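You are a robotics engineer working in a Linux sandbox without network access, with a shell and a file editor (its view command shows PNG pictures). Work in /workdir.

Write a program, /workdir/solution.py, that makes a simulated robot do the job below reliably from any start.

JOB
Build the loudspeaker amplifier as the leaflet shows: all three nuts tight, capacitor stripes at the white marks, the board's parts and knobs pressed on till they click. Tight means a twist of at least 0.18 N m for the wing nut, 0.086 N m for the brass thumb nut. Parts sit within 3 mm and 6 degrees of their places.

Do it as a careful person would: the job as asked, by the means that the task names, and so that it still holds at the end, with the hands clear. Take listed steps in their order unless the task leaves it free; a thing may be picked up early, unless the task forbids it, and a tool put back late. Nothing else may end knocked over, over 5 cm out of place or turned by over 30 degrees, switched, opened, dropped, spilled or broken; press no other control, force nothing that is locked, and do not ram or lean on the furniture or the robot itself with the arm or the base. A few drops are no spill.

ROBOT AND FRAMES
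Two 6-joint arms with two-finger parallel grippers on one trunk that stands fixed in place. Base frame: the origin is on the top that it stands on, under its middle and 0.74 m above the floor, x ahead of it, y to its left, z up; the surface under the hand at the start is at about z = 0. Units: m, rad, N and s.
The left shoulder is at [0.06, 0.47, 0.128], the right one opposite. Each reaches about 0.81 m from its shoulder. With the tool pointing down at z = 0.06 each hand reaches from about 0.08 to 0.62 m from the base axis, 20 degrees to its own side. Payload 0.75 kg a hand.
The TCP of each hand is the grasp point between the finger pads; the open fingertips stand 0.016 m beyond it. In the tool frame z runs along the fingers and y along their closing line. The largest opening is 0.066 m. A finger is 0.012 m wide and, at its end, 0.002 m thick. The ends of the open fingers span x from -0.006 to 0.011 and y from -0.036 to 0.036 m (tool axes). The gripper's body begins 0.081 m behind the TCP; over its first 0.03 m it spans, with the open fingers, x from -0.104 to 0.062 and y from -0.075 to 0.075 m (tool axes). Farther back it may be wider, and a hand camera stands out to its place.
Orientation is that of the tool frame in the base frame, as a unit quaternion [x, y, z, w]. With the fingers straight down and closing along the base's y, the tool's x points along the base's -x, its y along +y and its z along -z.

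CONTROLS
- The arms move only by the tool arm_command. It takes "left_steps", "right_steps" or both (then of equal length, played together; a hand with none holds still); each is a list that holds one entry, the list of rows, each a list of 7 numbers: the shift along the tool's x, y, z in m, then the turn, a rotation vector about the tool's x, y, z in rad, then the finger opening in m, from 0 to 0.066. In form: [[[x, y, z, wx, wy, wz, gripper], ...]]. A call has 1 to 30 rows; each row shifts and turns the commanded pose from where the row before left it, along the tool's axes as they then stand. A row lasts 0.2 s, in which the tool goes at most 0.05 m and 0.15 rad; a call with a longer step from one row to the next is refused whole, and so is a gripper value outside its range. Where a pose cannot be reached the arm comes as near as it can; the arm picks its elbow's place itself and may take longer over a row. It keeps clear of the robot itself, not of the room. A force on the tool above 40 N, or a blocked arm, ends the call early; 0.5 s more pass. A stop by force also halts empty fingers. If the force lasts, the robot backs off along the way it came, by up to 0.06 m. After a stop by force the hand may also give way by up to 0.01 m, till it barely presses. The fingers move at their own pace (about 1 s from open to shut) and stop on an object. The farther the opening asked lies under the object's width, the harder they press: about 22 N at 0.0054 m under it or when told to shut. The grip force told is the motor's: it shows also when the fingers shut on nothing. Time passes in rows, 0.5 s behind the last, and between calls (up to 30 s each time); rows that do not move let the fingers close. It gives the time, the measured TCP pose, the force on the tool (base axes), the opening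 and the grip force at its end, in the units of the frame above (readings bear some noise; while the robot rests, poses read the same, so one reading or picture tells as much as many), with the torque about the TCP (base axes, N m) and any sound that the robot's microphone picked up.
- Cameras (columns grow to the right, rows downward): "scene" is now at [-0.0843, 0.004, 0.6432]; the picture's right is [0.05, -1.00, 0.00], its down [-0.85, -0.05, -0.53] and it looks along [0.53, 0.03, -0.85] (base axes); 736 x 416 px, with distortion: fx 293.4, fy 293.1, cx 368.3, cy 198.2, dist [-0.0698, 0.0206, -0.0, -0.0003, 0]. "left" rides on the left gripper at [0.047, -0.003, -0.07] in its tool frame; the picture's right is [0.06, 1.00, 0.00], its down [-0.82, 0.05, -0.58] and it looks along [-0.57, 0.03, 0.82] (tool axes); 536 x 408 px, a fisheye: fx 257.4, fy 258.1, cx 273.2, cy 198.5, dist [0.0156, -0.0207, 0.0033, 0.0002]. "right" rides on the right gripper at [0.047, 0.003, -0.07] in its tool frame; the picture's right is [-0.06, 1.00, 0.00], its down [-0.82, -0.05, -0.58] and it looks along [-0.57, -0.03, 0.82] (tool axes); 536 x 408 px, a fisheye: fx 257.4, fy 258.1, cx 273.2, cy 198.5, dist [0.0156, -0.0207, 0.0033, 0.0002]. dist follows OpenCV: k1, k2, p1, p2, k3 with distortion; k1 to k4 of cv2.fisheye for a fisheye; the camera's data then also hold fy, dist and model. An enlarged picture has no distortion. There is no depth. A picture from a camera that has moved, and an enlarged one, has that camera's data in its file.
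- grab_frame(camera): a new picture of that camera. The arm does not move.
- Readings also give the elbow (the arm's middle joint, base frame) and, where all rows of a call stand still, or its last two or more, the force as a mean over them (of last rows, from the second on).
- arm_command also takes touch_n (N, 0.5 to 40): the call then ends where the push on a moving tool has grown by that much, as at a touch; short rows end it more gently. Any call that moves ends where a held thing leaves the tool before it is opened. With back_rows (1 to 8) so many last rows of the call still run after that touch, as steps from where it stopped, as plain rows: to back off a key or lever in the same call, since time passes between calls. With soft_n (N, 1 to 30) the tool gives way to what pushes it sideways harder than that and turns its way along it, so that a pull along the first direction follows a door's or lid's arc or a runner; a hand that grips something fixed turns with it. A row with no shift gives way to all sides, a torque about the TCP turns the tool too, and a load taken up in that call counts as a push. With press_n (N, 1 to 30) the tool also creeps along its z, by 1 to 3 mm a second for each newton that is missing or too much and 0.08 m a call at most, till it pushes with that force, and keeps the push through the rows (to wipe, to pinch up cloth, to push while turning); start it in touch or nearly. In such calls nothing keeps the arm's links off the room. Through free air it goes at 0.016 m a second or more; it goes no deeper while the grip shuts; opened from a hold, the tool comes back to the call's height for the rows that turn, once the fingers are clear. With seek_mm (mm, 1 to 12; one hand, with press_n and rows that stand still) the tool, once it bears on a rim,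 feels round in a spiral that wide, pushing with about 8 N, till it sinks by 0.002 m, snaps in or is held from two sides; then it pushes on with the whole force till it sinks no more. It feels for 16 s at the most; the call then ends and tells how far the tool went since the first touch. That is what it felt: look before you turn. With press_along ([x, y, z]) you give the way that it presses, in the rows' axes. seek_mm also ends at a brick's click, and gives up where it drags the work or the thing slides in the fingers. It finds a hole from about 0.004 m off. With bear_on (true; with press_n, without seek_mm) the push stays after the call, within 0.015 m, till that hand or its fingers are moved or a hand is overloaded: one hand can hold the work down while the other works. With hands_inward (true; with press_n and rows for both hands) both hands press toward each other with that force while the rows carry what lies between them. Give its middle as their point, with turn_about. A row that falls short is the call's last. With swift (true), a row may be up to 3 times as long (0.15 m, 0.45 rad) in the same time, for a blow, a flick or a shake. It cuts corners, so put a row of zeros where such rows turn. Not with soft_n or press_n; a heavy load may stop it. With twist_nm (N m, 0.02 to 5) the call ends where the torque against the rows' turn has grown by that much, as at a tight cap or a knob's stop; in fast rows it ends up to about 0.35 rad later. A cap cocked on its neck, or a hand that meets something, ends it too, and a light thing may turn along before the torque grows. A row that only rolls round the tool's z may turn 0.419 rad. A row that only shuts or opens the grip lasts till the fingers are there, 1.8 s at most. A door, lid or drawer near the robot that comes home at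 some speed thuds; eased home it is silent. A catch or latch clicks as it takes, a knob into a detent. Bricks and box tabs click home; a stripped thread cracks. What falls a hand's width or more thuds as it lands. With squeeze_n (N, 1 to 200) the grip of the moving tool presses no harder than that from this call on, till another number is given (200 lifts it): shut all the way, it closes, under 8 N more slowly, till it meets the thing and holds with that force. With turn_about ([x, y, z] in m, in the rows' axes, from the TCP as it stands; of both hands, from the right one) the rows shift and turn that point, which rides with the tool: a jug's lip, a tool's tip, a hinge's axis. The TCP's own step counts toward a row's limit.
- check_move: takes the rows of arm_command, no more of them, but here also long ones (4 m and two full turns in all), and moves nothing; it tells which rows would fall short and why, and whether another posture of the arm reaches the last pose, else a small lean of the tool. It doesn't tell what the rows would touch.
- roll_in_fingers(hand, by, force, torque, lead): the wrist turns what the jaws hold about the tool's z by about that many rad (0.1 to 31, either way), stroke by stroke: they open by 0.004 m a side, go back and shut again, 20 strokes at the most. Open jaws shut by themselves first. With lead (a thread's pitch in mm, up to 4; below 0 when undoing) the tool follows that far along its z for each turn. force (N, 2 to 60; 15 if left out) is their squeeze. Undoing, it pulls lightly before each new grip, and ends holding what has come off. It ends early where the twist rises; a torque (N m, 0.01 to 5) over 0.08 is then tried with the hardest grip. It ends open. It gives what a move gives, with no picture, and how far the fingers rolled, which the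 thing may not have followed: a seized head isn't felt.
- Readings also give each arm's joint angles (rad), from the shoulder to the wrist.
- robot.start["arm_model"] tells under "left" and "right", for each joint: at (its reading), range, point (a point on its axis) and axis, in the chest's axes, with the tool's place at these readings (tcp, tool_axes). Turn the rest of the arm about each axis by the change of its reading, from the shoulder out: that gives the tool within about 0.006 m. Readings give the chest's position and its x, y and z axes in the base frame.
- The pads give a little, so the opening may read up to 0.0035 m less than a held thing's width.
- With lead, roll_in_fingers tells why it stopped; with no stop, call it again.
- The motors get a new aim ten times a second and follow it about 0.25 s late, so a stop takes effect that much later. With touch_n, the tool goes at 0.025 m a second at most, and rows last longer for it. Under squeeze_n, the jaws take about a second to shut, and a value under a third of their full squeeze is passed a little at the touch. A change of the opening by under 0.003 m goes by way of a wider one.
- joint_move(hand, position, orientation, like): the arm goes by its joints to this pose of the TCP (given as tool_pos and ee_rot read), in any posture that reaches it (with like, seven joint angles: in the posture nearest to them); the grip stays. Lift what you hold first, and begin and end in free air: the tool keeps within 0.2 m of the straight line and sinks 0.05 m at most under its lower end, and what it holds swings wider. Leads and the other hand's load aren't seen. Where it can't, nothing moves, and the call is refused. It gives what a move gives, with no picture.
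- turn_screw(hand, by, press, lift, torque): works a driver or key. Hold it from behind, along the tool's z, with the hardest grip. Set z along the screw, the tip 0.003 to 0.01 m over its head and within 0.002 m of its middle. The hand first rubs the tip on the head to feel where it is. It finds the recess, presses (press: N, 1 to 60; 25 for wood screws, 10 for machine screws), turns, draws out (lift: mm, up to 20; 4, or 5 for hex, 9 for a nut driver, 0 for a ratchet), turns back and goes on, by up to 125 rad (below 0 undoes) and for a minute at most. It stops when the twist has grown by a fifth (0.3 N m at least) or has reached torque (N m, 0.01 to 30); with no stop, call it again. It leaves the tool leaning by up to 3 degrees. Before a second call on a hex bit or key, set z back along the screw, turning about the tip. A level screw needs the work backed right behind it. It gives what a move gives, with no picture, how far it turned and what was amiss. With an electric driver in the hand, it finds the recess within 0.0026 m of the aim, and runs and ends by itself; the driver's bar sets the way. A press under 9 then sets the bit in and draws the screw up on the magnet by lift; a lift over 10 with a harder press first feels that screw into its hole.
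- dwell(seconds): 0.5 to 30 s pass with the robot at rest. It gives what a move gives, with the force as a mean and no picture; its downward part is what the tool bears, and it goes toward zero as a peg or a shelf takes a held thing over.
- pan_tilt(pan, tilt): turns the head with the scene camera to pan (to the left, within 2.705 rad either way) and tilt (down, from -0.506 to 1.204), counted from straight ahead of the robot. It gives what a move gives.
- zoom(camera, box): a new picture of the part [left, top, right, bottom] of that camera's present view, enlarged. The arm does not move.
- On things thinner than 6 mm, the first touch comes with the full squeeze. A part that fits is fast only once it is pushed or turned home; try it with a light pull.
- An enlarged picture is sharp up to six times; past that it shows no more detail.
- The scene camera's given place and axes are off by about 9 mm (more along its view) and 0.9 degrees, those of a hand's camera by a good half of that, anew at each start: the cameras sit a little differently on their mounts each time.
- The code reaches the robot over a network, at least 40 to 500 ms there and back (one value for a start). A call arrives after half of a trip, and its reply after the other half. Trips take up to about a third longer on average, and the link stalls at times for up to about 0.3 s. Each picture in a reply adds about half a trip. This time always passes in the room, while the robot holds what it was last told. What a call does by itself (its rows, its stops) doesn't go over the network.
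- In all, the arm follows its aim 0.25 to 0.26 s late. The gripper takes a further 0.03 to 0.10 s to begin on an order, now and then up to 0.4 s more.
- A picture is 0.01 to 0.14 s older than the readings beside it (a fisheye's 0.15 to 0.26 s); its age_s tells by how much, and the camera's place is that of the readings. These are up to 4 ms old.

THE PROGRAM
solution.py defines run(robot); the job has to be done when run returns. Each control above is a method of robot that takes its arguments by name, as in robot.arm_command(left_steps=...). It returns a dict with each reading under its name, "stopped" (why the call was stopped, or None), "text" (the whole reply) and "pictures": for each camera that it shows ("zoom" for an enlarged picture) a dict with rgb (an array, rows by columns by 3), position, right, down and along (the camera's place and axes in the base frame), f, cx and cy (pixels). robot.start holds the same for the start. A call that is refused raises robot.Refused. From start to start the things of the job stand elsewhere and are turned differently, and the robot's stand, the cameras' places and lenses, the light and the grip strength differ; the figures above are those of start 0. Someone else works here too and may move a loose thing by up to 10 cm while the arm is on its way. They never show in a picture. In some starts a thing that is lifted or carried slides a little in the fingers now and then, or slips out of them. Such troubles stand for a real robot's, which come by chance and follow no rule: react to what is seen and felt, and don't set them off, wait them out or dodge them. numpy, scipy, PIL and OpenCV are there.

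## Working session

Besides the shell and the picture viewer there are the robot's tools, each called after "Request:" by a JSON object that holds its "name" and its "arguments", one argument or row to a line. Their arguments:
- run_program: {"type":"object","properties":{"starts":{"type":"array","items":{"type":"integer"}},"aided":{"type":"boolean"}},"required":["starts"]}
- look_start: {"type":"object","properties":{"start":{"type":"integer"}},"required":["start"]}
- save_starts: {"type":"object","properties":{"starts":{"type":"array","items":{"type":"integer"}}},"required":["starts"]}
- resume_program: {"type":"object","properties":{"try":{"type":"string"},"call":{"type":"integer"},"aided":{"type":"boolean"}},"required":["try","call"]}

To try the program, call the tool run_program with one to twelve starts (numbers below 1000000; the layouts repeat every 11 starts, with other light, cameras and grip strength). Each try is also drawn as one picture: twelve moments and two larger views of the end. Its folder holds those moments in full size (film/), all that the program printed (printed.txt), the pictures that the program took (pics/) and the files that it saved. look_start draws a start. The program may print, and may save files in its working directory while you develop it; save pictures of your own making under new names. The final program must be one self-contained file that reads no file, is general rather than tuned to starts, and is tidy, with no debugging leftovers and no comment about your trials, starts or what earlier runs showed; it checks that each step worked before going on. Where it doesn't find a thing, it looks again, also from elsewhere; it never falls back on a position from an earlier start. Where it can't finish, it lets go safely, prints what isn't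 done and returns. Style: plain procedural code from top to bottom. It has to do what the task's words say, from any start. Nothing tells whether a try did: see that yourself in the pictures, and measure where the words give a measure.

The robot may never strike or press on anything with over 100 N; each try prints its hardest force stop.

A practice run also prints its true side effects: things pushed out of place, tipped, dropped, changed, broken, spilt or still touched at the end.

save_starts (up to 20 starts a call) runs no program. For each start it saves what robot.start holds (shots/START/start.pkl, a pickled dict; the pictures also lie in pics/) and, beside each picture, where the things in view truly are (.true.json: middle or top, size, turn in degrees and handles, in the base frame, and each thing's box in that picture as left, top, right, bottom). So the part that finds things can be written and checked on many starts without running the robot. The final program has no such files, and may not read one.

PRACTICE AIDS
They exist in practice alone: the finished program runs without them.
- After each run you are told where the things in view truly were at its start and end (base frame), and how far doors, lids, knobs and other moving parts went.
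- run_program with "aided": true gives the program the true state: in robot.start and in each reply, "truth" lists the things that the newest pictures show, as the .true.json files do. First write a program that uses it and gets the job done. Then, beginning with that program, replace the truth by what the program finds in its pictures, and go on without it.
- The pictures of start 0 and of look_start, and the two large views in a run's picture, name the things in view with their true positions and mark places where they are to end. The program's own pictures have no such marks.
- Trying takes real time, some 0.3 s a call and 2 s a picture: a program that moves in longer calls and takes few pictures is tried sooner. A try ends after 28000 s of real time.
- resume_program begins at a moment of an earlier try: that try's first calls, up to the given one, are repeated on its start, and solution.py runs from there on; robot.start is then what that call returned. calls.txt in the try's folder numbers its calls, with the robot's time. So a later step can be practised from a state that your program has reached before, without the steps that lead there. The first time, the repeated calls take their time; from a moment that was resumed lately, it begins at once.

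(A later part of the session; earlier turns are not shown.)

```bash
cd /workdir && cat src/f_arms.py src/g_clearance.py
```

```text
# ---------------------------------------------------------------- the arms

SHOULDERS = {'left': np.array([0.06, 0.47, 0.128]), 'right': np.array([0.06, -0.47, 0.128])}
JOINTS_LOW = np.array([-2.6, -1.1, 0.5, -2.0, 0.3, -2.88])
JOINTS_HIGH = np.array([2.6, 1.17, 2.9, 2.0, 2.14, 2.88])
WIDEST, SHUT = 0.066, 0.0007
ARMS = {}


def turned(axis, angle):
    c, s, zero = np.cos(angle), np.sin(angle), 0 * angle
    rows = [[c, zero, s], [zero, zero + 1, zero], [-s, zero, c]] if axis == 'y' else [[c, -s, zero], [s, c, zero], [zero, zero, zero + 1]]
    return np.moveaxis(np.array(rows), (0, 1), (-2, -1))


def links(hand, joints):
    """The ideal arm's tool pose, and the places of its upper arm's corner, its elbow and its wrist."""
    q = np.moveaxis(joints, -1, 0)
    upper = turned('z', q[0]) @ turned('y', q[1])
    fore = upper @ turned('y', q[2])
    corner = SHOULDERS[hand] + 0.3 * upper[..., 2]
    elbow = corner + 0.0595 * upper[..., 0]
    wrist = elbow + 0.3 * fore[..., 2]
    pose = np.zeros(joints.shape[:-1] + (4, 4))
    pose[..., :3, :3] = fore @ turned('z', q[3]) @ turned('y', q[4]) @ turned('z', q[5])
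    pose[..., :3, 3], pose[..., 3, 3] = wrist + 0.2 * pose[..., :3, 2], 1
    return pose, corner, elbow, wrist


def ideal_joints(hand, pose):
    """The ideal arm's joint angles for a tool pose; out of reach, those of the arm stretched towards it."""
    x, y, z = np.moveaxis(pose[..., :3, 3] - 0.2 * pose[..., :3, 2] - SHOULDERS[hand], -1, 0)
    upper, kink = np.hypot(0.0595, 0.3), np.arctan2(0.0595, 0.3)
    bend = np.arccos(np.clip((x * x + y * y + z * z - upper ** 2 - 0.09) / (0.6 * upper), -1, 1))
    waist = np.arctan2(y, x)
    shoulder = np.arctan2(np.hypot(x, y), z) - np.arctan2(0.3 * np.sin(bend), upper + 0.3 * np.cos(bend)) - kink
    rest = np.swapaxes(turned('z', waist) @ turned('y', shoulder + bend + kink), -1, -2) @ pose[..., :3, :3]
    return np.stack([waist, shoulder, bend + kink, np.arctan2(rest[..., 1, 2], rest[..., 0, 2]),
                     np.arccos(np.clip(rest[..., 2, 2], -1, 1)), np.arctan2(rest[..., 2, 1], -rest[..., 2, 0])], -1)


def tool_pose(hand, joints=None):
    """Where the fingers truly are at these joint readings (or at the latest ones)."""
    arm = ARMS[hand]
    return arm['base'] @ links(hand, (arm['joints'] if joints is None else joints) + arm['offsets'])[0] @ arm['tool']


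def joints_for(hand, pose):
    arm = ARMS[hand]
    return ideal_joints(hand, inv(arm['base']) @ pose @ inv(arm['tool'])) - arm['offsets']


def within_limits(hand, joints):
    true = joints + ARMS[hand]['offsets']
    return ((true > JOINTS_LOW) & (true < JOINTS_HIGH)).all(-1)


def read_pose(reply, hand):
    return frame(Rotation.from_quat(reply[hand + '_ee_rot']).as_matrix(), reply[hand + '_tool_pos'])


def take_readings(reply):
    for hand, arm in ARMS.items():
        if hand + '_tool_pos' in reply:
            arm.update(joints=ideal_joints(hand, read_pose(reply, hand)), width=reply[hand + '_width'])


def call(control, **arguments):
    try:
        reply = getattr(WORLD['robot'], control)(**arguments)
    except WORLD['robot'].Refused as refusal:
        raise RuntimeError(str(refusal))
    take_readings(reply)
    WORLD['clicked'] |= any(sound in str(reply.get('heard')) for sound in ('snap', 'click'))
    note_call(control, arguments, reply)  # DBG
    return reply


def aim_for(hand, joints, way):
    """The pose to command so that joints which sag and drag, having last moved this way, end at these readings."""
    reach = 0.3 * np.sin(joints[1]) + 0.06 * np.cos(joints[1]) + 0.3 * np.sin(joints[1] + joints[2]) - 0.4
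    sag = np.array([0, -6 - 60 * reach, 1 + 35 * reach, 0, -2, 0])
    drag = np.array([2.5, 11 + 20 * reach, 7, 2.8, 3.2, 3.2])
    return links(hand, joints + (sag + way * drag) / 1000)[0]


def row_between(start, end, opening):
    step = inv(start) @ end
    return [*map(float, step[:3, 3]), *map(float, rotation_vector(step)), float(opening)]


def send(hand, rows, **options):
    """Runs rows on one arm, and keeps track of the pose that it is told to hold."""
    arm = ARMS[hand]
    reply = call('arm_command', **{hand + '_steps': [rows]}, **options)
    for row in rows:
        arm['aim'] = arm['aim'] @ frame(rotation(row[3:6]), row[:3])
    if reply['stopped'] or 'press_n' in options:
        arm.update(aim=links(hand, arm['joints'])[0], way=np.zeros(6), loaded=True)
    return reply


def follow(hand, path, rest=0, bearing=False):
    """Moves through joint readings, a row for each, and then rests so many rows. With bearing, it may end against something."""
    arm = ARMS[hand]
    for first in range(0, len(path), 26):
        part = np.vstack([arm['joints'], path[first:first + 26]])
        if not arm['loaded']:
            arm['aim'] = aim_for(hand, part[0], arm['way'])
        aim, rows, arm['loaded'] = arm['aim'], [], bearing
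        for index in range(1, len(part)):
            change = part[min(index + 2, len(part) - 1)] - part[max(index - 3, 0)]
            arm['way'] = np.sign(change) * (abs(change) > 0.0005)
            goal = aim_for(hand, part[index], arm['way'])
            rows.append(row_between(aim, goal, arm['opening']))
            aim = goal
        rows += [row_between(aim, aim, arm['opening'])] * (rest if first + 26 >= len(path) else 0)
        stopped = send(hand, split_rows(rows))['stopped']
        if stopped:
            raise RuntimeError(stopped)


def split_rows(rows):
    """Divides the rows that are longer than a row may be."""
    short = []
    for *step, opening in rows:
        parts = int(max(norm(step[:3]) / 0.049, norm(step[3:]) / 0.149)) + 1
        short += [[value / parts for value in step] + [opening]] * parts
    return short[:30]


def glide(hand, goal, speed=0.05, rest=0, bearing=False):
    """Moves the tool along a straight line."""
    start = tool_pose(hand)
    twist = twist_between(start, goal)
    count = int(max(norm(twist[:3]) / (0.2 * speed), norm(twist[3:]) / 0.1)) + 1
    poses = np.array([nudged(start, twist * (index + 1) / count) for index in range(count)])
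    follow(hand, joints_for(hand, poses), rest, bearing)


def by_wrist(hand, joints, point, miss):
    """The readings at which the wrist alone has moved a point of the tool by a miss (x, y and turn about the vertical)."""
    poses = tool_pose(hand, joints + 1e-4 * np.eye(7, 6)[3:])
    slopes = [np.r_[(moved(pose, point) - moved(poses[3], point))[:2], twist_between(poses[3], pose)[5]] for pose in poses[:3]]
    return joints + np.r_[0, 0, 0, 1e-4 * np.linalg.lstsq(np.transpose(slopes), miss, rcond=0.02)[0]]


def miss_of(pose, goal, point):
    return np.r_[moved(goal, point) - moved(pose, point), twist_between(pose, goal)[5]]


def lower_onto(hand, goal, point, heights, tolerance):
    """Comes down on a pose from these heights, so that a point of the tool (in its frame) ends on its place.

    The large joints stick when they turn back, so they only go down, and the wrist makes up for the miss sideways.
    """
    arm = ARMS[hand]
    glide(hand, raised(goal, heights[0]), 0.025)
    glide(hand, raised(goal, heights[1]), 0.012)
    for index, height in enumerate([*heights[2:], 0, 0, 0, 0]):
        miss = miss_of(tool_pose(hand), goal, point)
        note('lower', -miss * 1000)  # DBG
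        drop = min(miss[2] + height, 0) * (miss[2] + height < -1.2 * MM)
        if index >= len(heights) - 1 and not drop and norm(miss[:2]) < tolerance and abs(miss[3]) < 0.012:
            break
        joints = joints_for(hand, raised(tool_pose(hand), drop))
        joints = by_wrist(hand, joints, point, miss[[0, 1, 3]])
        follow(hand, np.linspace(arm['joints'], joints, int(-drop / (2 * MM)) + 2)[1:])


def roll(hand, angle, count, **options):
    """Turns the hand about its own axis in so many rows; with no angle, it stands still."""
    return send(hand, [[0.0] * 5 + [float(angle / count), float(ARMS[hand]['opening'])]] * count, **options)


def press(hand, force, count, **options):
    """Pushes straight down with a force (N) for so many rows."""
    return roll(hand, 0, count, press_n=force, press_along=[-float(value) for value in tool_pose(hand)[2, :3]], **options)


def steer(hand, path, **options):
    """Commands joint readings, a row for each, with no allowance for drag; at the present ones, that takes the load off."""
    arm = ARMS[hand]
    aims = [arm['aim']] + [aim_for(hand, joints, 0) for joints in path]
    arm.update(way=np.zeros(6), loaded=True)
    return send(hand, split_rows([row_between(start, end, arm['opening']) for start, end in zip(aims, aims[1:])]), **options)


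def set_grip(hand, opening):
    ARMS[hand]['opening'] = min(opening, WIDEST)
    return roll(hand, 0, 2)


def raised(pose, height):
    return shift(z=height) @ pose


# ---------------------------------------------------------------- keeping clear

def body_balls():
    """Balls (x, y, z, radius in the tool frame) round the gripper's body, with a margin."""
    balls = [(x, y, -93, 20) for x in (-17, 17) for y in np.linspace(-63, 63, 7)]
    balls += [(x, y, z, 19) for x, z in ((-103, -115), (-85, -122), (-68, -132), (-45, -125)) for y in (-12, 12)]
    return np.array(balls + [(51, 0, -89, 17), (-12, 0, -125, 36), (0, 0, -165, 34), (0, 0, -200, 36)]) * MM


def finger_balls():
    """Balls that fill one finger, with y counted from its tip's inner face."""
    balls = []
    for z in (15.3, 12.5, 9, 4.5, -1.5, -9, -18, -30):
        inner, outer = 0.1 * (16 - z), 1.4 + 0.45 * (16 - z)
        low, high, radius = -1.9 - 0.365 * (16 - z), 8.05 + 0.195 * (16 - z), (outer - inner) / 2
        count = int((high - low - 2 * radius) / (radius + 2)) + 2
        balls += [(x, inner + radius, z, radius) for x in np.linspace(low + radius, high - radius, count)]
    return np.array(balls + [(x, 20, z, 14) for x in (-16, 0, 16) for z in (-50, -68)]) * MM


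BODY_BALLS, FINGER_BALLS = body_balls(), finger_balls()
FAR = 0.033


def hand_balls(opening, held=None):
    fingers = FINGER_BALLS + [0, opening / 2, 0, 0]
    balls = [BODY_BALLS, fingers, fingers * [1, -1, 1, 1]]
    if held:
        shape = SHAPES[held['kind']]
        points = moved(held['grip'], shape['point'][::len(shape['point']) // 50])
        balls.append(np.c_[points, np.zeros(len(points))])
    return np.vstack(balls)


def bulk(thing):
    """Solids, in the base frame, that enclose a loose thing."""
    kind, pose = thing['kind'], thing['pose']
    solids = [solid for solid in SOLIDS[kind] if solid[1][:, 2].max() > 0.005 or solid[1][:, 2].min() < 0]
    if kind != 'board':
        low, high = SHAPES[kind]['low'] / MM, SHAPES[kind]['high'] / MM
        upright_round = (PARTS[kind][2] == 0 or kind == 'capacitor') and abs(pose[2, 2]) > 0.99
        solids = [box('side', 0, 0, *(high - low)[:2], low[2], high[2], high[1] * upright_round)]
    return [(paint, moved(pose, corners), radius) for paint, corners, radius in solids]


def room(but=None, margin=2.5 * MM):
    """All that a hand could hit, grown by a margin; fingertips may graze the surfaces that things rest on."""
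    solids = [box('side', 300, 0, 2000, 2000, -100, 0)] + WORLD['obstacles']
    solids += [(paint, moved(WORLD[kind], corners), radius) for kind in FIXTURES[1:] for paint, corners, radius in SOLIDS[kind]]
    solids += [solid for thing in WORLD['things'] if thing is not but and thing['pose'] is not None for solid in bulk(thing)]
    shape = shape_of(solids, None)
    offset = shape['offset'] + margin
    offset[:, 1] -= margin + 1.3 * MM
    return dict(shape, offset=offset, radius=np.where(shape['radius'] > 0, shape['radius'] + margin, 10.0))


def gaps(hand, joints, balls, space):
    """For each posture and each ball of the hand and the arm: its centre and its distance from the nearest solid, up to FAR."""
    arm = ARMS[hand]
    pose, corner, elbow, wrist = links(hand, joints + arm['offsets'])
    pose = arm['base'] @ pose @ arm['tool']
    limbs = [SHOULDERS[hand] + (corner - SHOULDERS[hand]) * share for share in (0.6, 0.8, 1)]
    limbs += [elbow + (wrist - elbow) * share for share in np.linspace(0, 0.85, 6)]
    centres = np.concatenate([balls[:, :3] @ np.swapaxes(pose[:, :3, :3], 1, 2) + pose[:, None, :3, 3],
                              moved(arm['base'], np.stack(limbs, 1))], 1).astype(np.float32)
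    radii = np.r_[balls[:, 3], np.full(len(limbs), 0.042)]
    reach = np.tile(radii.astype(np.float32), len(joints)) + FAR
    order = np.argsort(centres[..., 2].ravel() - reach)
    (x, y, z), reach = centres.reshape(-1, 3)[order].T.copy(), reach[order]
    bottom, distance = z - reach, reach.copy()
    for normal, offset, middle, radius, corners in zip(*(space[key] for key in ('normal', 'offset', 'middle', 'radius', 'corners'))):
        low, high = corners.min(0), corners.max(0)
        end = np.searchsorted(bottom, np.float32(high[2]))
        use = np.nonzero((abs(x[:end] - np.float32(low[0] + high[0]) / 2) < reach[:end] + np.float32(high[0] - low[0]) / 2)
                         & (abs(y[:end] - np.float32(low[1] + high[1]) / 2) < reach[:end] + np.float32(high[1] - low[1]) / 2))[0]
        away = (normal @ [x[use], y[use], z[use]] - offset[:, None]).max(0)
        distance[use] = np.minimum(distance[use], np.maximum(away, np.hypot(x[use] - middle[0], y[use] - middle[1]) - radius))
    distance[order] = distance.copy()
    return centres, distance.reshape(len(joints), -1) - radii


def sweep(hand, corners, pace=0.033):
    """Joint readings along straight lines between postures, so close that the tool moves at most pace at a time."""
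    path = []
    for start, end in zip(corners, corners[1:]):
        poses = links(hand, np.linspace(start, end, 9))[0]
        travel = norm(np.diff(poses[:, :3, 3], axis=0), axis=1).max()
        turn = norm(np.diff(poses[:, :3, :3], axis=0), axis=(1, 2)).max() / np.sqrt(2)
        path += list(np.linspace(start, end, int(8 * max(travel, turn * 0.27) / pace) + 2)[1:])


def route(hand, goal):
    """Postures by way of which the arm gets to the goal with room to spare, or None."""
    arm = ARMS[hand]
    start, space = arm['joints'], room(arm['held'], 0.0)
    balls = hand_balls(max(arm['opening'], arm['width']), arm['held'])
    lifts = [np.array([0, shoulder, elbow, 0, 0, 0]) for shoulder, elbow in
             ((0, 0), (-0.05, 0), (0, -0.15), (-0.12, 0), (0.1, -0.4), (-0.22, 0), (0.25, -0.7), (-0.35, 0), (-0.4, 0.3))]
    ways = [[start, goal]] + [[start, start + lifts[a], goal + lifts[b], goal]
                              for a, b in sorted(np.ndindex(len(lifts), len(lifts)), key=sum)[1:]]
    rest = joints_for(hand, rest_pose(hand))
    ways += [[start, start + lifts[a], rest, goal + lifts[b], goal] for a in (3, 4) for b in (3, 4)]
    best, best_slack = None, -0.012
    for way in ways:
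        if any(arm['offsets'][2] + corner[2] < 0.3 for corner in way[1:-1]) or arm['offsets'][2] + goal[2] < 0.21:
            continue
        centres, gap = gaps(hand, np.vstack([start, sweep(hand, way, 0.016)]), balls, space)
        needed = np.minimum(*(gap[end] - 0.002 + 0.3 * norm(centres - centres[end], axis=2) for end in (0, -1)))
        slack = (gap - np.minimum(needed, 0.02)).min()
        if slack > best_slack:
            best, best_slack = way, slack
        if slack >= 0:
            break
    note('route', hand, best and len(best), round(best_slack * 1000, 1))  # DBG
    return best


def rest_pose(hand):
    side = np.sign(SHOULDERS[hand][1])
    return shift(0.28, 0.43 * side, 0.31) @ about_y(np.pi)


def travel(hand, pose, rest=1):
    """Takes the tool through free air to a pose; the other arm makes way first."""
    for other in ARMS:
        if other != hand:
            park(other)
    drive(hand, pose, rest)


def park(hand):
    if norm(tool_pose(hand)[:3, 3] - rest_pose(hand)[:3, 3]) > 0.03:
        drive(hand, rest_pose(hand), 0)


def drive(hand, pose, rest):
    way = route(hand, joints_for(hand, pose))
    if way is None:
        raise RuntimeError('there is no clear way for the arm')
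    follow(hand, sweep(hand, way), rest)
```

```bash
cd /workdir && cat src/h_sight.py
```

```text
# ---------------------------------------------------------------- taking pictures

def camera_pose(data):
    left, _, right = np.linalg.svd(np.array([data['right'], data['down'], data['along']]).T)
    return frame(left @ right, data['position'])


def enlarged(camera, left, top, width, height):
    data = call('zoom', camera=camera, box=[float(value) for value in (left, top, left + width, top + height)])['pictures']['zoom']
    return dict(rgb=data['rgb'], f=data['f'], centre=np.array([data['cx'], data['cy']]), pose=camera_pose(data))


def scene_picture(points):
    """A sharp picture from the head of the part of the bench that holds these points, pieced from enlargements."""
    lens = WORLD['scene lens']
    seen = moved(inv(camera_pose(lens)), points)
    matrix = np.array([[lens['f'], 0, lens['cx']], [0, lens['fy'], lens['cy']], [0, 0, 1]])
    spots = cv2.projectPoints(seen, np.zeros(3), np.zeros(3), matrix, np.array(lens['dist'], float))[0][:, 0]
    whole = np.array(lens['rgb'].shape[1::-1])
    size = whole * max(1 / 6, lens['f'] / 1750)
    low, high = np.clip(spots.min(0), 0, whole - size), np.clip(spots.max(0) - size, 0, whole - size)
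    starts = [np.linspace(a, max(a, b), int(np.ceil(max(b - a, 0) / (0.96 * side))) + 1) for a, b, side in zip(low, high, size)]
    tiles = [enlarged('scene', left, top, *size) for top in starts[1] for left in starts[0]]
    f = min(tile['f'] for tile in tiles)
    centre = f * np.max([tile['centre'] / tile['f'] for tile in tiles], 0)
    width, height = (centre + f * np.max([(whole - tile['centre']) / tile['f'] for tile in tiles], 0)).astype(int)
    rgb = np.full((height, width, 3), (150, 120, 90), np.uint8)
    for tile in tiles:
        scale = f / tile['f']
        cv2.warpAffine(tile['rgb'], np.c_[scale * np.eye(2), centre - scale * tile['centre']], (int(width), int(height)),
                       rgb, cv2.INTER_LINEAR, cv2.BORDER_TRANSPARENT)
    return dict(rgb=rgb, f=f, centre=centre, pose=WORLD['scene fix'] @ tiles[0]['pose'], gain=WORLD['scene gain'])


def hand_picture(hand, points=None, margin=12):
    """A picture from a hand's camera, enlarged to these points (or a wide one)."""
    arm = ARMS[hand]
    lens = arm['lens']
    low, high = lens['cx'] - np.array([170, 170 + lens['cx'] - lens['cy']]), np.array([lens['cx'] + 170, lens['cy'] + 150])
    if points is not None:
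        seen = moved(inv(tool_pose(hand) @ arm['mount']), points)
        spots = [lens['cx'], lens['cy']] + unit(seen[:, :2]) * lens['f'] * np.arctan2(norm(seen[:, :2], axis=1), seen[:, 2])[:, None]
        low, high = np.clip(spots.min(0) - margin, [60, 0], [400, 300]), np.clip(spots.max(0) + margin, [130, 70], [476, 380])
    side = np.clip((high - low).max(), 90, 360)
    picture = enlarged(hand, *np.clip((low + high - side) / 2, [40, 0], [496 - side, 408 - side]), side, side)
    arm['joints'] = ideal_joints(hand, picture['pose'] @ inv(arm['told mount']))
    picture.update(pose=tool_pose(hand) @ arm['mount'], gain=arm['gain'])
    note_picture(hand, picture)  # DBG
    return picture


def corners_of(shape, pose, margin=0.0):
    return moved(pose, np.where(np.indices((2, 2, 2)).reshape(3, -1).T, shape['low'] - margin, shape['high'] + margin))


def fingers_of(hand):
    return shape_of(finger_solids(max(ARMS[hand]['width'], 0.0)), 0.5, -20), tool_pose(hand)


def held_by(hand):
    held = ARMS[hand]['held']
    return [(SHAPES[held['kind']], tool_pose(hand) @ held['grip'])] if held else []


def spread_about(point, pose, shifts, turns, axes=np.eye(3)):
    """A belief about a pose whose spreads hold at a point away from its origin."""
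    lever = np.eye(6)
    lever[:3, 3:] = np.cross(np.eye(3), point - pose[:3, 3]).T
    return lever.T @ spread(shifts, turns, axes) @ lever


# ---------------------------------------------------------------- getting to know the arms

def wake(robot):
    WORLD.update(robot=robot, things=[], obstacles=[], misses=[], clicked=False, dice=np.random.default_rng(0))
    for hand in SHOULDERS:
        lens = robot.start['pictures'][hand]
        mount = inv(read_pose(robot.start, hand)) @ camera_pose(lens)
        ARMS[hand] = {'lens': lens, 'told mount': mount, 'mount': mount, 'gain': np.full(3, 1 / 255, np.float32),
                      'base': np.eye(4), 'offsets': np.zeros(6), 'tool': np.eye(4), 'way': np.zeros(6),
                      'aim': np.eye(4), 'loaded': False, 'opening': WIDEST, 'held': None, 'views': []}
    take_readings(robot.start)


def find_mount(hand):
    """Finds how the hand's camera sits, from the fingers that it sees."""
    arm = ARMS[hand]
    belief, worst = spread(4, 0.35), 1.0
    for opening, spans in ((WIDEST, (40, 30, 20, 10, 5, 3, 2)), (0.03, (8, 5, 3, 2))):
        set_grip(hand, opening)
        shape, pose = fingers_of(hand)
        picture = hand_picture(hand, moved(pose, [(0, y, z) for y in (-0.04, 0.04) for z in (0.016, -0.015)]))
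        picture['pose'] = arm['mount']
        found = fit(picture, shape, np.eye(4), belief, spans=spans)
        arm['mount'] = inv(found['pose']) @ arm['mount']
        belief, worst = belief + found['weight'] / 4, min(worst, found['score'])
    note('mount', hand, round(worst, 2), (twist_between(arm['told mount'], arm['mount']) * 1000).round(1))  # DBG
    set_grip(hand, WIDEST)
    return worst > 0.45


def view_poses(hand, area, reach, count):
    """Varied poses, well clear of everything, from which the hand's camera sees the ground within reach (x, y) of a frame."""
    poses, dice = [], WORLD['dice']
    for _ in range(600):
        target = moved(area, [*dice.uniform(-1, 1, 2) * reach, 0])
        outward = np.arctan2(*(target - SHOULDERS[hand])[1::-1])
        pose = (about_z(outward) @ frame(rotation([dice.uniform(-0.6, 0.6), dice.uniform(-0.75, 0.25), 0]))
                @ about_z(dice.uniform(-2.7, 2.7)) @ about_y(np.pi))
        camera = pose @ ARMS[hand]['mount']
        poses.append(shift(*target - camera[:3, 3] - camera[:3, 2] * dice.uniform(0.16, 0.27)) @ pose)
    poses = np.array(poses)
    joints = joints_for(hand, poses)
    sight = (poses @ ARMS[hand]['mount'])[:, 2, 2]
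    good = within_limits(hand, joints) & (abs(joints[:, 3]) < 1.2) & (joints[:, 2] > 0.55) & (sight < -0.55)
    if not good.any():
        return []
    good[good] = gaps(hand, joints[good], hand_balls(WIDEST), room())[1].min(1) > 0.03
    chosen = list(np.nonzero(good)[0][:1])
    while len(chosen) < min(count, good.sum()):
        apart = norm((joints[:, None] - joints[chosen]) * [2, 2, 1.5, 1.2, 1.2, 0.4], axis=2).min(1)
        chosen.append(np.argmax(apart * good))
    return poses[sorted(chosen, key=lambda index: joints[index, 5])]


def bench_view(hand, unsure):
    """Finds the tool's true pose from the chassis, the trays and the mat in a wide picture, and keeps it."""
    arm, chassis = ARMS[hand], WORLD['chassis']
    picture, loose = hand_picture(hand), things_in_place()
    shape, _ = fingers_of(hand)
    spot, paint, _ = faces(picture, SHAPES['chassis'], chassis, [fingers_of(hand)])
    columns, rows = spot[paint == PAINT['grey']].astype(int).T
    if len(rows) < 15:
        return
    picture['gain'] = white_balance(picture['rgb'][rows, columns])
    starts = [picture['pose']]
    if unsure:
        poses = search(picture, SHAPES['chassis'], [chassis @ about_z(a) for a in np.linspace(-0.09, 0.09, 7)], 0.04,
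                       [fingers_of(hand)] + loose, 50)
        starts += [chassis @ inv(pose) @ picture['pose'] for pose in poses[:2]]
    best = dict(score=0.5)
    for camera in starts:
        for spans in ((16, 12, 9, 7, 5), (4, 3, 2)):
            found = fit(dict(picture, pose=camera), WORLD['bench'], np.eye(4), spread_about(chassis[:3, 3], np.eye(4), 15, 3),
                        loose + [(shape, camera @ inv(arm['mount']))], spans)
            camera = inv(found['pose']) @ camera
        if found['score'] > best['score'] and found['count'] > 60:
            best = dict(found, pose=camera @ inv(arm['mount']), joints=arm['joints'], gain=picture['gain'])
    if 'joints' in best:
        floor = inv(spread_about(best['pose'][:3, 3], np.eye(4), 0.5, 0.08))
        arm['views'].append(dict(best, root=np.linalg.cholesky(inv(4 * inv(best['weight'] + np.eye(6)) + floor)).T))
        arm['gain'] = np.median([view['gain'] for view in arm['views']], 0)
    note('view', hand, round(best['score'], 2), 'joints' in best and (twist_between(tool_pose(hand), best['pose']) * 1000).round(1))  # DBG


def fit_arm(hand):
    """Sets the arm's errors (its joints' offsets, how it stands, how its fingers sit) to agree with the views."""
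    arm = ARMS[hand]
    spreads = np.array([15, 10, 15, 30, 22, 40, 12, 12, 2, 3, 3, 0.1, 0.8, 0.6, 1.5, 3, 3, 2]) / 1000
    stand_point = shift(*SHOULDERS[hand])

    def misses(errors):
        scaled = errors * spreads
        arm.update(offsets=scaled[:6], base=nudged(stand_point, scaled[6:12]) @ inv(stand_point), tool=nudged(np.eye(4), scaled[12:]))
        each = [view['root'] @ twist_between(np.eye(4), view['pose'] @ inv(tool_pose(hand, view['joints']))) for view in arm['views']]
        return np.concatenate([miss / (1 + (miss @ miss) / 30) ** 0.35 for miss in each] + [errors])

    arm['errors'] = least_squares(misses, arm.get('errors', np.zeros(18)), diff_step=None, max_nfev=15).x
    misses(arm['errors'])


def calibrate(hand):
    """Learns where the hand truly is for its readings, from views of the bench."""
    arm = ARMS[hand]
    for count in (9, 5, 5):
        for pose in view_poses(hand, WORLD['chassis'], (0.11, 0.05), count):
            travel(hand, pose, rest=2)
            bench_view(hand, len(arm['views']) < 4)
            if arm['views']:
                fit_arm(hand)
        if len(arm['views']) >= 7:
            note('arm', hand, (arm['offsets'] * 1000).round(), arm['gain'] * 255)  # DBG
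            return
    raise RuntimeError(f'the {hand} hand\'s camera does not find the chassis')


# ---------------------------------------------------------------- looking over the bench

def bench_picture():
    return scene_picture([(x, y, 0) for x in (-0.05, 0.3, 0.66) for y in (-0.42, 0.58)])


def survey():
    """Takes the arms out of the way and finds the fixtures and the parts from the head."""
    for hand, arm in ARMS.items():
        follow(hand, sweep(hand, [arm['joints'], joints_for(hand, rest_pose(hand))]), 2)
    for pan, tilt in ((0.0, 1.0), (0.15, 0.9), (-0.1, 1.1)):
        call('pan_tilt', pan=pan, tilt=tilt)
        WORLD.update({'scene lens': call('grab_frame', camera='scene')['pictures']['scene'],
                      'scene fix': np.eye(4), 'scene gain': np.full(3, 1 / 255, np.float32)})
        picture = bench_picture()
        told = picture['pose']
        if find_fixtures(picture):
            WORLD.update({'scene fix': picture['pose'] @ inv(told), 'scene gain': picture['gain']})
            WORLD['things'] = [dict(kind=kind, pose=None, last=WORLD['mat'], seat=None, done=False, fumbles=0)
                               for kind in PARTS for _ in range(PARTS[kind][0])]
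            find_things(picture)
            return
    raise RuntimeError('the chassis and the trays are not to be seen')


def loose_things(kind):
    held = [arm['held'] for arm in ARMS.values()]
    return [thing for thing in WORLD['things']
            if thing['kind'] == kind and thing['seat'] is None and not any(thing is one for one in held)]


def is_there(picture, thing):
    shape, pose = SHAPES[thing['kind']], thing['pose']
    others = near(things_in_place(thing) + fixtures()[1:], pose[:3, 3], 0.06)
    return fit(picture, shape, pose, spread((2, 2, 0.7), (2, 2, 5)), others, (7, 5, 3, 2))['score'] > GOOD_SCORE


def find_things(picture):
    """Looks in a scene picture for each loose thing that is missing or isn't where it was."""
    hands = [(shape_of([box('side', -25, 0, 180, 150, -260, -70), box('side', 0, 0, 60, 130, -70, 16)], None), tool_pose(hand))
             for hand in ARMS]
    doubted = [thing for kind in PARTS for thing in loose_things(kind) if thing['pose'] is None or not is_there(picture, thing)]
    former = [(thing['kind'], thing['pose']) for thing in doubted if thing['pose'] is not None]
    for thing in doubted:
        thing['pose'] = None
    for kind in PARTS:
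        wanted = [thing for thing in doubted if thing['kind'] == kind]
        poses = find_kind(picture, kind, hands) if wanted else []
        poses += [pose for one, pose in former if one == kind and all(norm((pose - new)[:3, 3]) > 0.015 for new in poses)]
        for thing, pose in zip(wanted, poses):
            thing['pose'] = pose
        if wanted: note('found', kind, len(wanted), [pose[:3, 3].round(3) for pose in poses[:len(wanted)]])  # DBG


def look_over():
    """Takes the arms out of the way, and finds anew from the head what has moved."""
    for hand in ARMS:
        park(hand)
    picture = bench_picture()
    note_scene(picture)  # DBG
    for kind in FIXTURES[1:]:
        pose, others = WORLD[kind], things_in_place() + fixtures()[:1]
        found = fit(picture, SHAPES[kind], pose, spread((5, 5, 0.3), (0.1, 0.1, 2)), others, (16, 12, 8, 5, 3, 2))
        if found['edges'] < 0.3:
            wider = best_fit(picture, kind, [pose @ about_z(angle) for angle in np.radians(np.arange(-36, 37, 3))], 0.11,
                             spread((15, 15, 0.3), (0.1, 0.1, 3)), fixtures()[:1])
            wider = fit(picture, SHAPES[kind], wider['pose'], spread((5, 5, 0.3), (0.1, 0.1, 2)), others, (5, 3, 2))
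            found = wider if wider['edges'] > found['edges'] + 0.1 else found
        note('fixture', kind, found['edges'], twist_between(pose, found['pose']) * 1000)  # DBG
        follow_fixture(kind, pose, found['pose'])
    find_things(picture)


def hunt(thing):
    """Looks for a missing thing with the hands' cameras: from all sides where it was last, then over the whole bench."""
    last = thing['last'][:3, 3] * [1, 1, 0]
    spots = [np.array([x, y, 0]) for x in (0.08, 0.23, 0.38, 0.52) for y in np.arange(-0.32, 0.5, 0.16)]
    for spot, count in [(last, 4)] + [(spot, 1) for spot in sorted(spots, key=lambda spot: norm(spot - last))]:
        hand = min(ARMS, key=lambda hand: abs(norm(spot - SHOULDERS[hand]) - 0.4))
        ARMS[hand]['opening'] = WIDEST
        for pose in view_poses(hand, shift(*spot), (0.02, 0.02), count):
            travel(hand, pose, rest=2)
            picture = hand_picture(hand)
            note_fit('hunt', picture, [])  # DBG
            poses = find_kind(picture, thing['kind'], [fingers_of(hand)])
            if poses:
                thing['pose'] = poses[0]
                return
    raise RuntimeError(f'the {thing["kind"]} is not to be found')
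```

```bash
cd /workdir && cat src/i_plan.py
```

```text
# ---------------------------------------------------------------- choosing a hand, a grip and a place

# In the leaflet's order: what carries the part, its seats there, and how far above a seat it meets its guide (mm).
STEPS = {
    'pad': ('chassis', [(*BOLT, PLATE)], 47),
    'transformer': ('chassis', [(*BOLT, 11)], 44),
    'disc': ('chassis', [(*BOLT, 41)], 14),
    'wing nut': ('chassis', [(*BOLT, 44)], 11),
    'spacer': ('chassis', [(BOARD_MIDDLE + x, y, PLATE) for x, y in STUDS], 23),
    'board': ('chassis', [(BOARD_MIDDLE, 0, 22)], 11),
    'thumb nut': ('board', [(x, y, 0) for x, y in STUDS[:2]], 9),
    'capacitor': ('board', CAPACITOR_SEATS, 6),
    'sink': ('board', [SINK_SEAT], 6),
    'card': ('board', [CARD_SEAT], 6),
    'fuse': ('board', [FUSE_SEAT], 6),
    'red knob': ('board', KNOB_SEATS[:1], 10),
    'black knob': ('board', KNOB_SEATS[1:], 10),
}

# Where the pads hold a part, its widths for closing lines spaced evenly round it, and how low the fingertips may reach (mm).
GRIPS = {
    'pad': ((0, 0, 0), [56], -0.8),
    'transformer': ((0, 0, 14), [58.5], 2),
    'disc': ((0, 0, 0), [44], -0.8),
    'wing nut': ((0, 0, 6.7), [13, 32] * 2, 1.2),
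    'spacer': ((0, 0, 6.5), [12], 1.2),
    'board': ((-2, 2, 9), [21.7, 15.5] * 2, 4),
    'thumb nut': ((0, 0, 7.5), [16], 2),
    'capacitor': ((0, 0, 17), [22] * 12, 2),
    'fuse': ((0, 0, 7), [4.7, 18.8] * 2, 1.2),
    'card': ((0, 0, 16), [5.6, 38] * 2, 2),
    'sink': ((0, 0, 17), [14, 36] * 2, 2),
    'red knob': ((0, 0, 8.5), [17.7], 2),
    'black knob': ((0, 0, 8.5), [17.7], 2),
}
# For each nut: its thread's pitch (mm), the turn of a stroke (rad), and two readings of the twist (N m, with the wrist's
# friction): the one to stop at, and the least that shows it tight when the fingers slip on it before that.
NUTS = {'wing nut': (1.0, np.pi, 0.34, 0.28), 'thumb nut': (0.7, 4.2, 0.24, 0.125)}
PAD_POINT = np.array([3, 0, 12]) * MM
HOVER = 0.03
PLAY = 0.009
MOVE_COST = 1.5


def free_seats(kind):
    """The seats for this kind that are still empty, in the frame of what carries them."""
    taken = [thing['seat'] for thing in WORLD['things'] if thing['kind'] == kind and thing['done']]
    return [shift(*np.array(place) * MM) for place in STEPS[kind][1]
            if all(norm(seat[:2, 3] - np.array(place[:2]) * MM) > MM for seat in taken)]


def grasps(kind):
    """The ways to hold a part: the tool's poses in the part's frame, and the widths between the fingers."""
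    point, widths, floor = GRIPS[kind]
    poses, spans = [], []
    for index, pitch in ((index, pitch) for index in range(len(widths)) for pitch in np.radians(np.arange(-180, 180, 5))):
        pose = about_y(np.pi + pitch) @ shift(*-PAD_POINT)
        tips = moved(pose, [(-1.9 * MM, 0, 0.016), (8.05 * MM, 0, 0.016)]) / MM + [0, 0, point[2]]
        depth = max(widths[(index + len(widths) // 4) % len(widths)] / 2 - 0.8, 0)
        back = -np.sign(np.sin(pitch)) * min(0, depth - (-np.sign(np.sin(pitch)) * tips[:, 0]).max())
        up = max(0, floor - tips[:, 2].min()) - max(0, tips[:, 2].max() + 1 - SHAPES[kind]['high'][2] / MM) * (abs(pitch) > 1.6)
        poses.append(shift(*np.array(point) * MM) @ about_z(2 * np.pi * index / len(widths)) @ shift(back * MM, 0, up * MM) @ pose)
        spans.append(widths[index] * MM)
    return np.array(poses), np.array(spans)


def reach_costs(hand, poses, holds, rise=HOVER, wrist=0.0):
    """How awkward each grasp of a part in each pose is for an arm, the room left aside; infinite where it can't be done."""
    upright = np.einsum('pk,gkc->pgc', poses[:, 2, :3], holds[:, :3, :3])
    where = np.nonzero((abs(upright[..., 1]) < 0.3) & (upright[..., 2] < 0) & (upright[..., 0] > -0.86) & (upright[..., 0] < 0.72))
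    tools = poses[where[0]] @ holds[where[1]]
    cost = 0.4 * upright[where][:, 0] ** 2 + 10 * upright[where][:, 1] ** 2
    for height in (0, rise):
        joints = joints_for(hand, raised(tools, height)) + ARMS[hand]['offsets']
        spare = np.minimum(joints - JOINTS_LOW, JOINTS_HIGH - joints)
        cost += np.where(spare.min(1) > 0, 3 * (np.maximum(0.25 - spare, 0) ** 2).sum(1), np.inf)
    costs = np.full(upright.shape[:2], np.inf, np.float32)
    costs[where] = cost + 0.03 * joints[:, 3] ** 2 + 0.005 * (joints[:, 5] - wrist) ** 2
    return costs


def mind_room(hand, costs, poses, holds, openings, space):
    """Adds to the costs of grasps for lack of room."""
    for opening in set(openings):
        where = np.nonzero(np.isfinite(costs) & (openings == opening))
        if len(where[0]):
            balls = hand_balls(min(opening, WIDEST))
            gap = gaps(hand, joints_for(hand, poses[where[0]] @ holds[where[1]]), balls, space)[1]
            body = np.minimum(gap[:, :len(BODY_BALLS)].min(1), gap[:, len(balls):].min(1))
            beside = gap[:, :len(balls)][:, balls[:, 2] < 0.005].min(1)
            lack = np.maximum(1 - body / 0.012, 0) + 0.4 * np.maximum(1 - beside / 0.005, 0) + np.maximum(-gap.min(1) / (0.7 * MM), 0)
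            costs[where] += np.where(gap.min(1) > -3 * MM, lack, np.inf)


def free_spots(size, space):
    """Level spots with room for a part of this size: some that both arms get near, and some that are wide open."""
    spots = np.mgrid[0.06:0.52:0.015, -0.34:0.44:0.015, 0:1].reshape(3, -1).T
    spots = spots[in_work_area(spots)]
    spots[:, 2] = [level_at(spot) for spot in spots]
    clear = np.maximum((np.einsum('spc,nc->nsp', space['normal'][:, 2:], spots) - space['offset'][:, 2:]).max(2),
                       norm(spots[:, None, :2] - space['middle'][:, :2], axis=2) - space['radius'])
    clear = np.where(space['offset'][:, 1] > spots[:, 2:] + MM, clear, 1.0).min(1) - size
    strain = np.array([norm((spots - shoulder)[:, :2], axis=1) for shoulder in SHOULDERS.values()])
    merit = np.minimum(clear, 0.03) + 0.1 * np.minimum(norm(spots[:, :2], axis=1), 0.22)
    chosen = []
    for count, excess in ((10, strain.max(0) - 0.54), (13, abs(strain[0] - 0.4) - 0.05), (16, abs(strain[1] - 0.4) - 0.05)):
        for index in np.argsort(0.3 * np.maximum(excess, 0) - merit):
            if len(chosen) < count and clear[index] > 0.006 and all(norm(spots[index] - spot) > 0.045 for spot in chosen):
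                if all(abs(level_at(spots[index] + polar(size + 0.004, way, 0)) - spots[index, 2]) < MM for way in range(0, 360, 45)):
                    chosen.append(spots[index])
    return chosen


def resting_ways(kind):
    """The ways in which a part can be set down for a new grip; a round one lies with its y level."""
    ways = []
    for way in rest_poses(kind, 0.0):
        if way[2, 2] > 0.5:
            ways += [way @ spin for spin in spins(kind)]
        elif way[2, 2] > -0.5 and kind != 'wing nut':
            ways += [way @ about_z(roll) for roll in ((np.pi / 2, -np.pi / 2) if is_round(kind) else (0,))]
    return np.array(ways)


def is_round(kind):
    return len(set(GRIPS[kind][1])) == 1


def spins(kind):
    """The turns about its axis that leave a part looking the same."""
    count = PARTS[kind][2] or 24
    return [about_z(2 * np.pi * index / count) for index in range(count)]


def seat_costs(hand, kind, goals, holds, openings, space):
    """How awkward each grasp is for putting the part on each seat."""
    lean = np.arccos(np.clip(-holds[:, 2, 2], -1, 1))
    entry = STEPS[kind][2] * MM
    goals = raised(goals, entry / 2 if kind in NUTS else 0.002 if kind in ('pad', 'disc') else 0.0)
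    costs = reach_costs(hand, goals, holds, entry + 0.02, -2.0 * (kind in NUTS))
    costs += 25 * lean if kind in NUTS else (9 if kind == 'fuse' else 1.5) * lean ** 2
    mind_room(hand, costs, goals, holds, openings, space)
    return costs


def plan(thing, holder=None, direct=True):
    """The next move for a part: straight to a seat, or to a resting place from which it gets there in the fewest moves.

    For a part that a hand holds already, the move starts from that grip; without direct, it has to be set down first.
    """
    kind, space = thing['kind'], room(thing)
    pose = tool_pose(holder) @ thing['grip'] if holder else thing['pose']
    holds, widths = grasps(kind)
    lying = is_round(kind) and abs(pose[2, 2]) < 0.7
    rolled = about_z(np.arctan2(-thing['grip'][1, 0], thing['grip'][1, 1]) if holder and is_round(kind) else
                     np.arctan2(pose[2, 1], pose[2, 0]) if lying else 0.0)
    ends = [np.eye(4)] + [shift(z=0.012) @ about_y(np.pi)] * int(kind == 'spacer' and lying)
    starts, ways = np.array([pose @ rolled @ end @ spin for end in ends for spin in spins(kind)]), resting_ways(kind)
    if kind == 'capacitor' or holder:
        holds, starts, ways = rolled @ holds, starts @ inv(rolled), ways @ inv(rolled)
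    if holder:
        holds, widths = np.vstack([holds, inv(thing['grip'])[None]]), np.r_[widths, thing['width']]
        taking = np.full((len(ARMS), 1, len(holds)), np.inf)
        taking[list(ARMS).index(holder), 0, -1] = 0
    else:
        taking = np.array([reach_costs(hand, starts, holds) for hand in ARMS])
        for hand, costs in zip(ARMS, taking):
            mind_room(hand, costs, starts, holds, widths + PLAY, space)
    seats = [seat @ spin for seat in free_seats(kind) for spin in spins('thumb nut' if kind in NUTS else kind)]
    goals = pose_of(STEPS[kind][0]) @ np.array(seats)
    seating = np.array([seat_costs(hand, kind, goals, holds, widths + 0.7 * PLAY, space) for hand in ARMS])
    if not direct:
        seating[..., -1] = np.inf
    spots = free_spots(SHAPES[kind]['size'], space) if (taking + seating.min(1)[:, None]).min() > MOVE_COST else []
    slots = [slot @ spin for slot in tray_seats(kind) for spin in spins(kind)
             if spots and kind == 'fuse' and not near(things_in_place(thing), slot[:3, 3], 0.008)]
    rests = np.array([shift(*spot) @ way for spot in spots for way in ways] + slots).reshape(-1, 4, 4)
    resting = np.array([reach_costs(hand, rests, holds) for hand in ARMS])
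    checked = np.zeros(len(rests), bool)
    while True:
        onward, ahead = seating.min(1), np.full(len(rests), np.inf, np.float32)
        for _ in range(3 if spots else 0):
            ahead = np.minimum(ahead, MOVE_COST + (resting + onward[:, None]).min((0, 2)))
            onward = np.minimum(onward, (resting + ahead[:, None]).min(1))
        total = taking + onward[:, None]
        if np.isinf(total.min()):
            note('no plan', kind, pose[:3, 3].round(3), np.isfinite(taking).sum((1, 2)), np.isfinite(seating).sum((1, 2)), len(spots))  # DBG
            return dict(cost=np.inf)
        arm, start, hold = np.unravel_index(total.argmin(), total.shape)
        move = dict(thing=thing, hand=list(ARMS)[arm], cost=float(total.min()), width=widths[hold], start=starts[start], hold=holds[hold])
        if seating[arm, :, hold].min() <= onward[arm, hold]:
            return dict(move, seat=seats[seating[arm, :, hold].argmin()], goal=goals[seating[arm, :, hold].argmin()])
        rest = (resting[arm, :, hold] + ahead).argmin()
        if checked[rest]:
            return dict(move, seat=None, goal=rests[rest], slot=rest >= len(rests) - len(slots))
        there = slice(rest - rest % len(ways), rest - rest % len(ways) + len(ways))
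        for hand, costs in zip(ARMS, resting):
            mind_room(hand, costs[there], rests[there], holds, widths + PLAY, space)
        checked[there] = True
```

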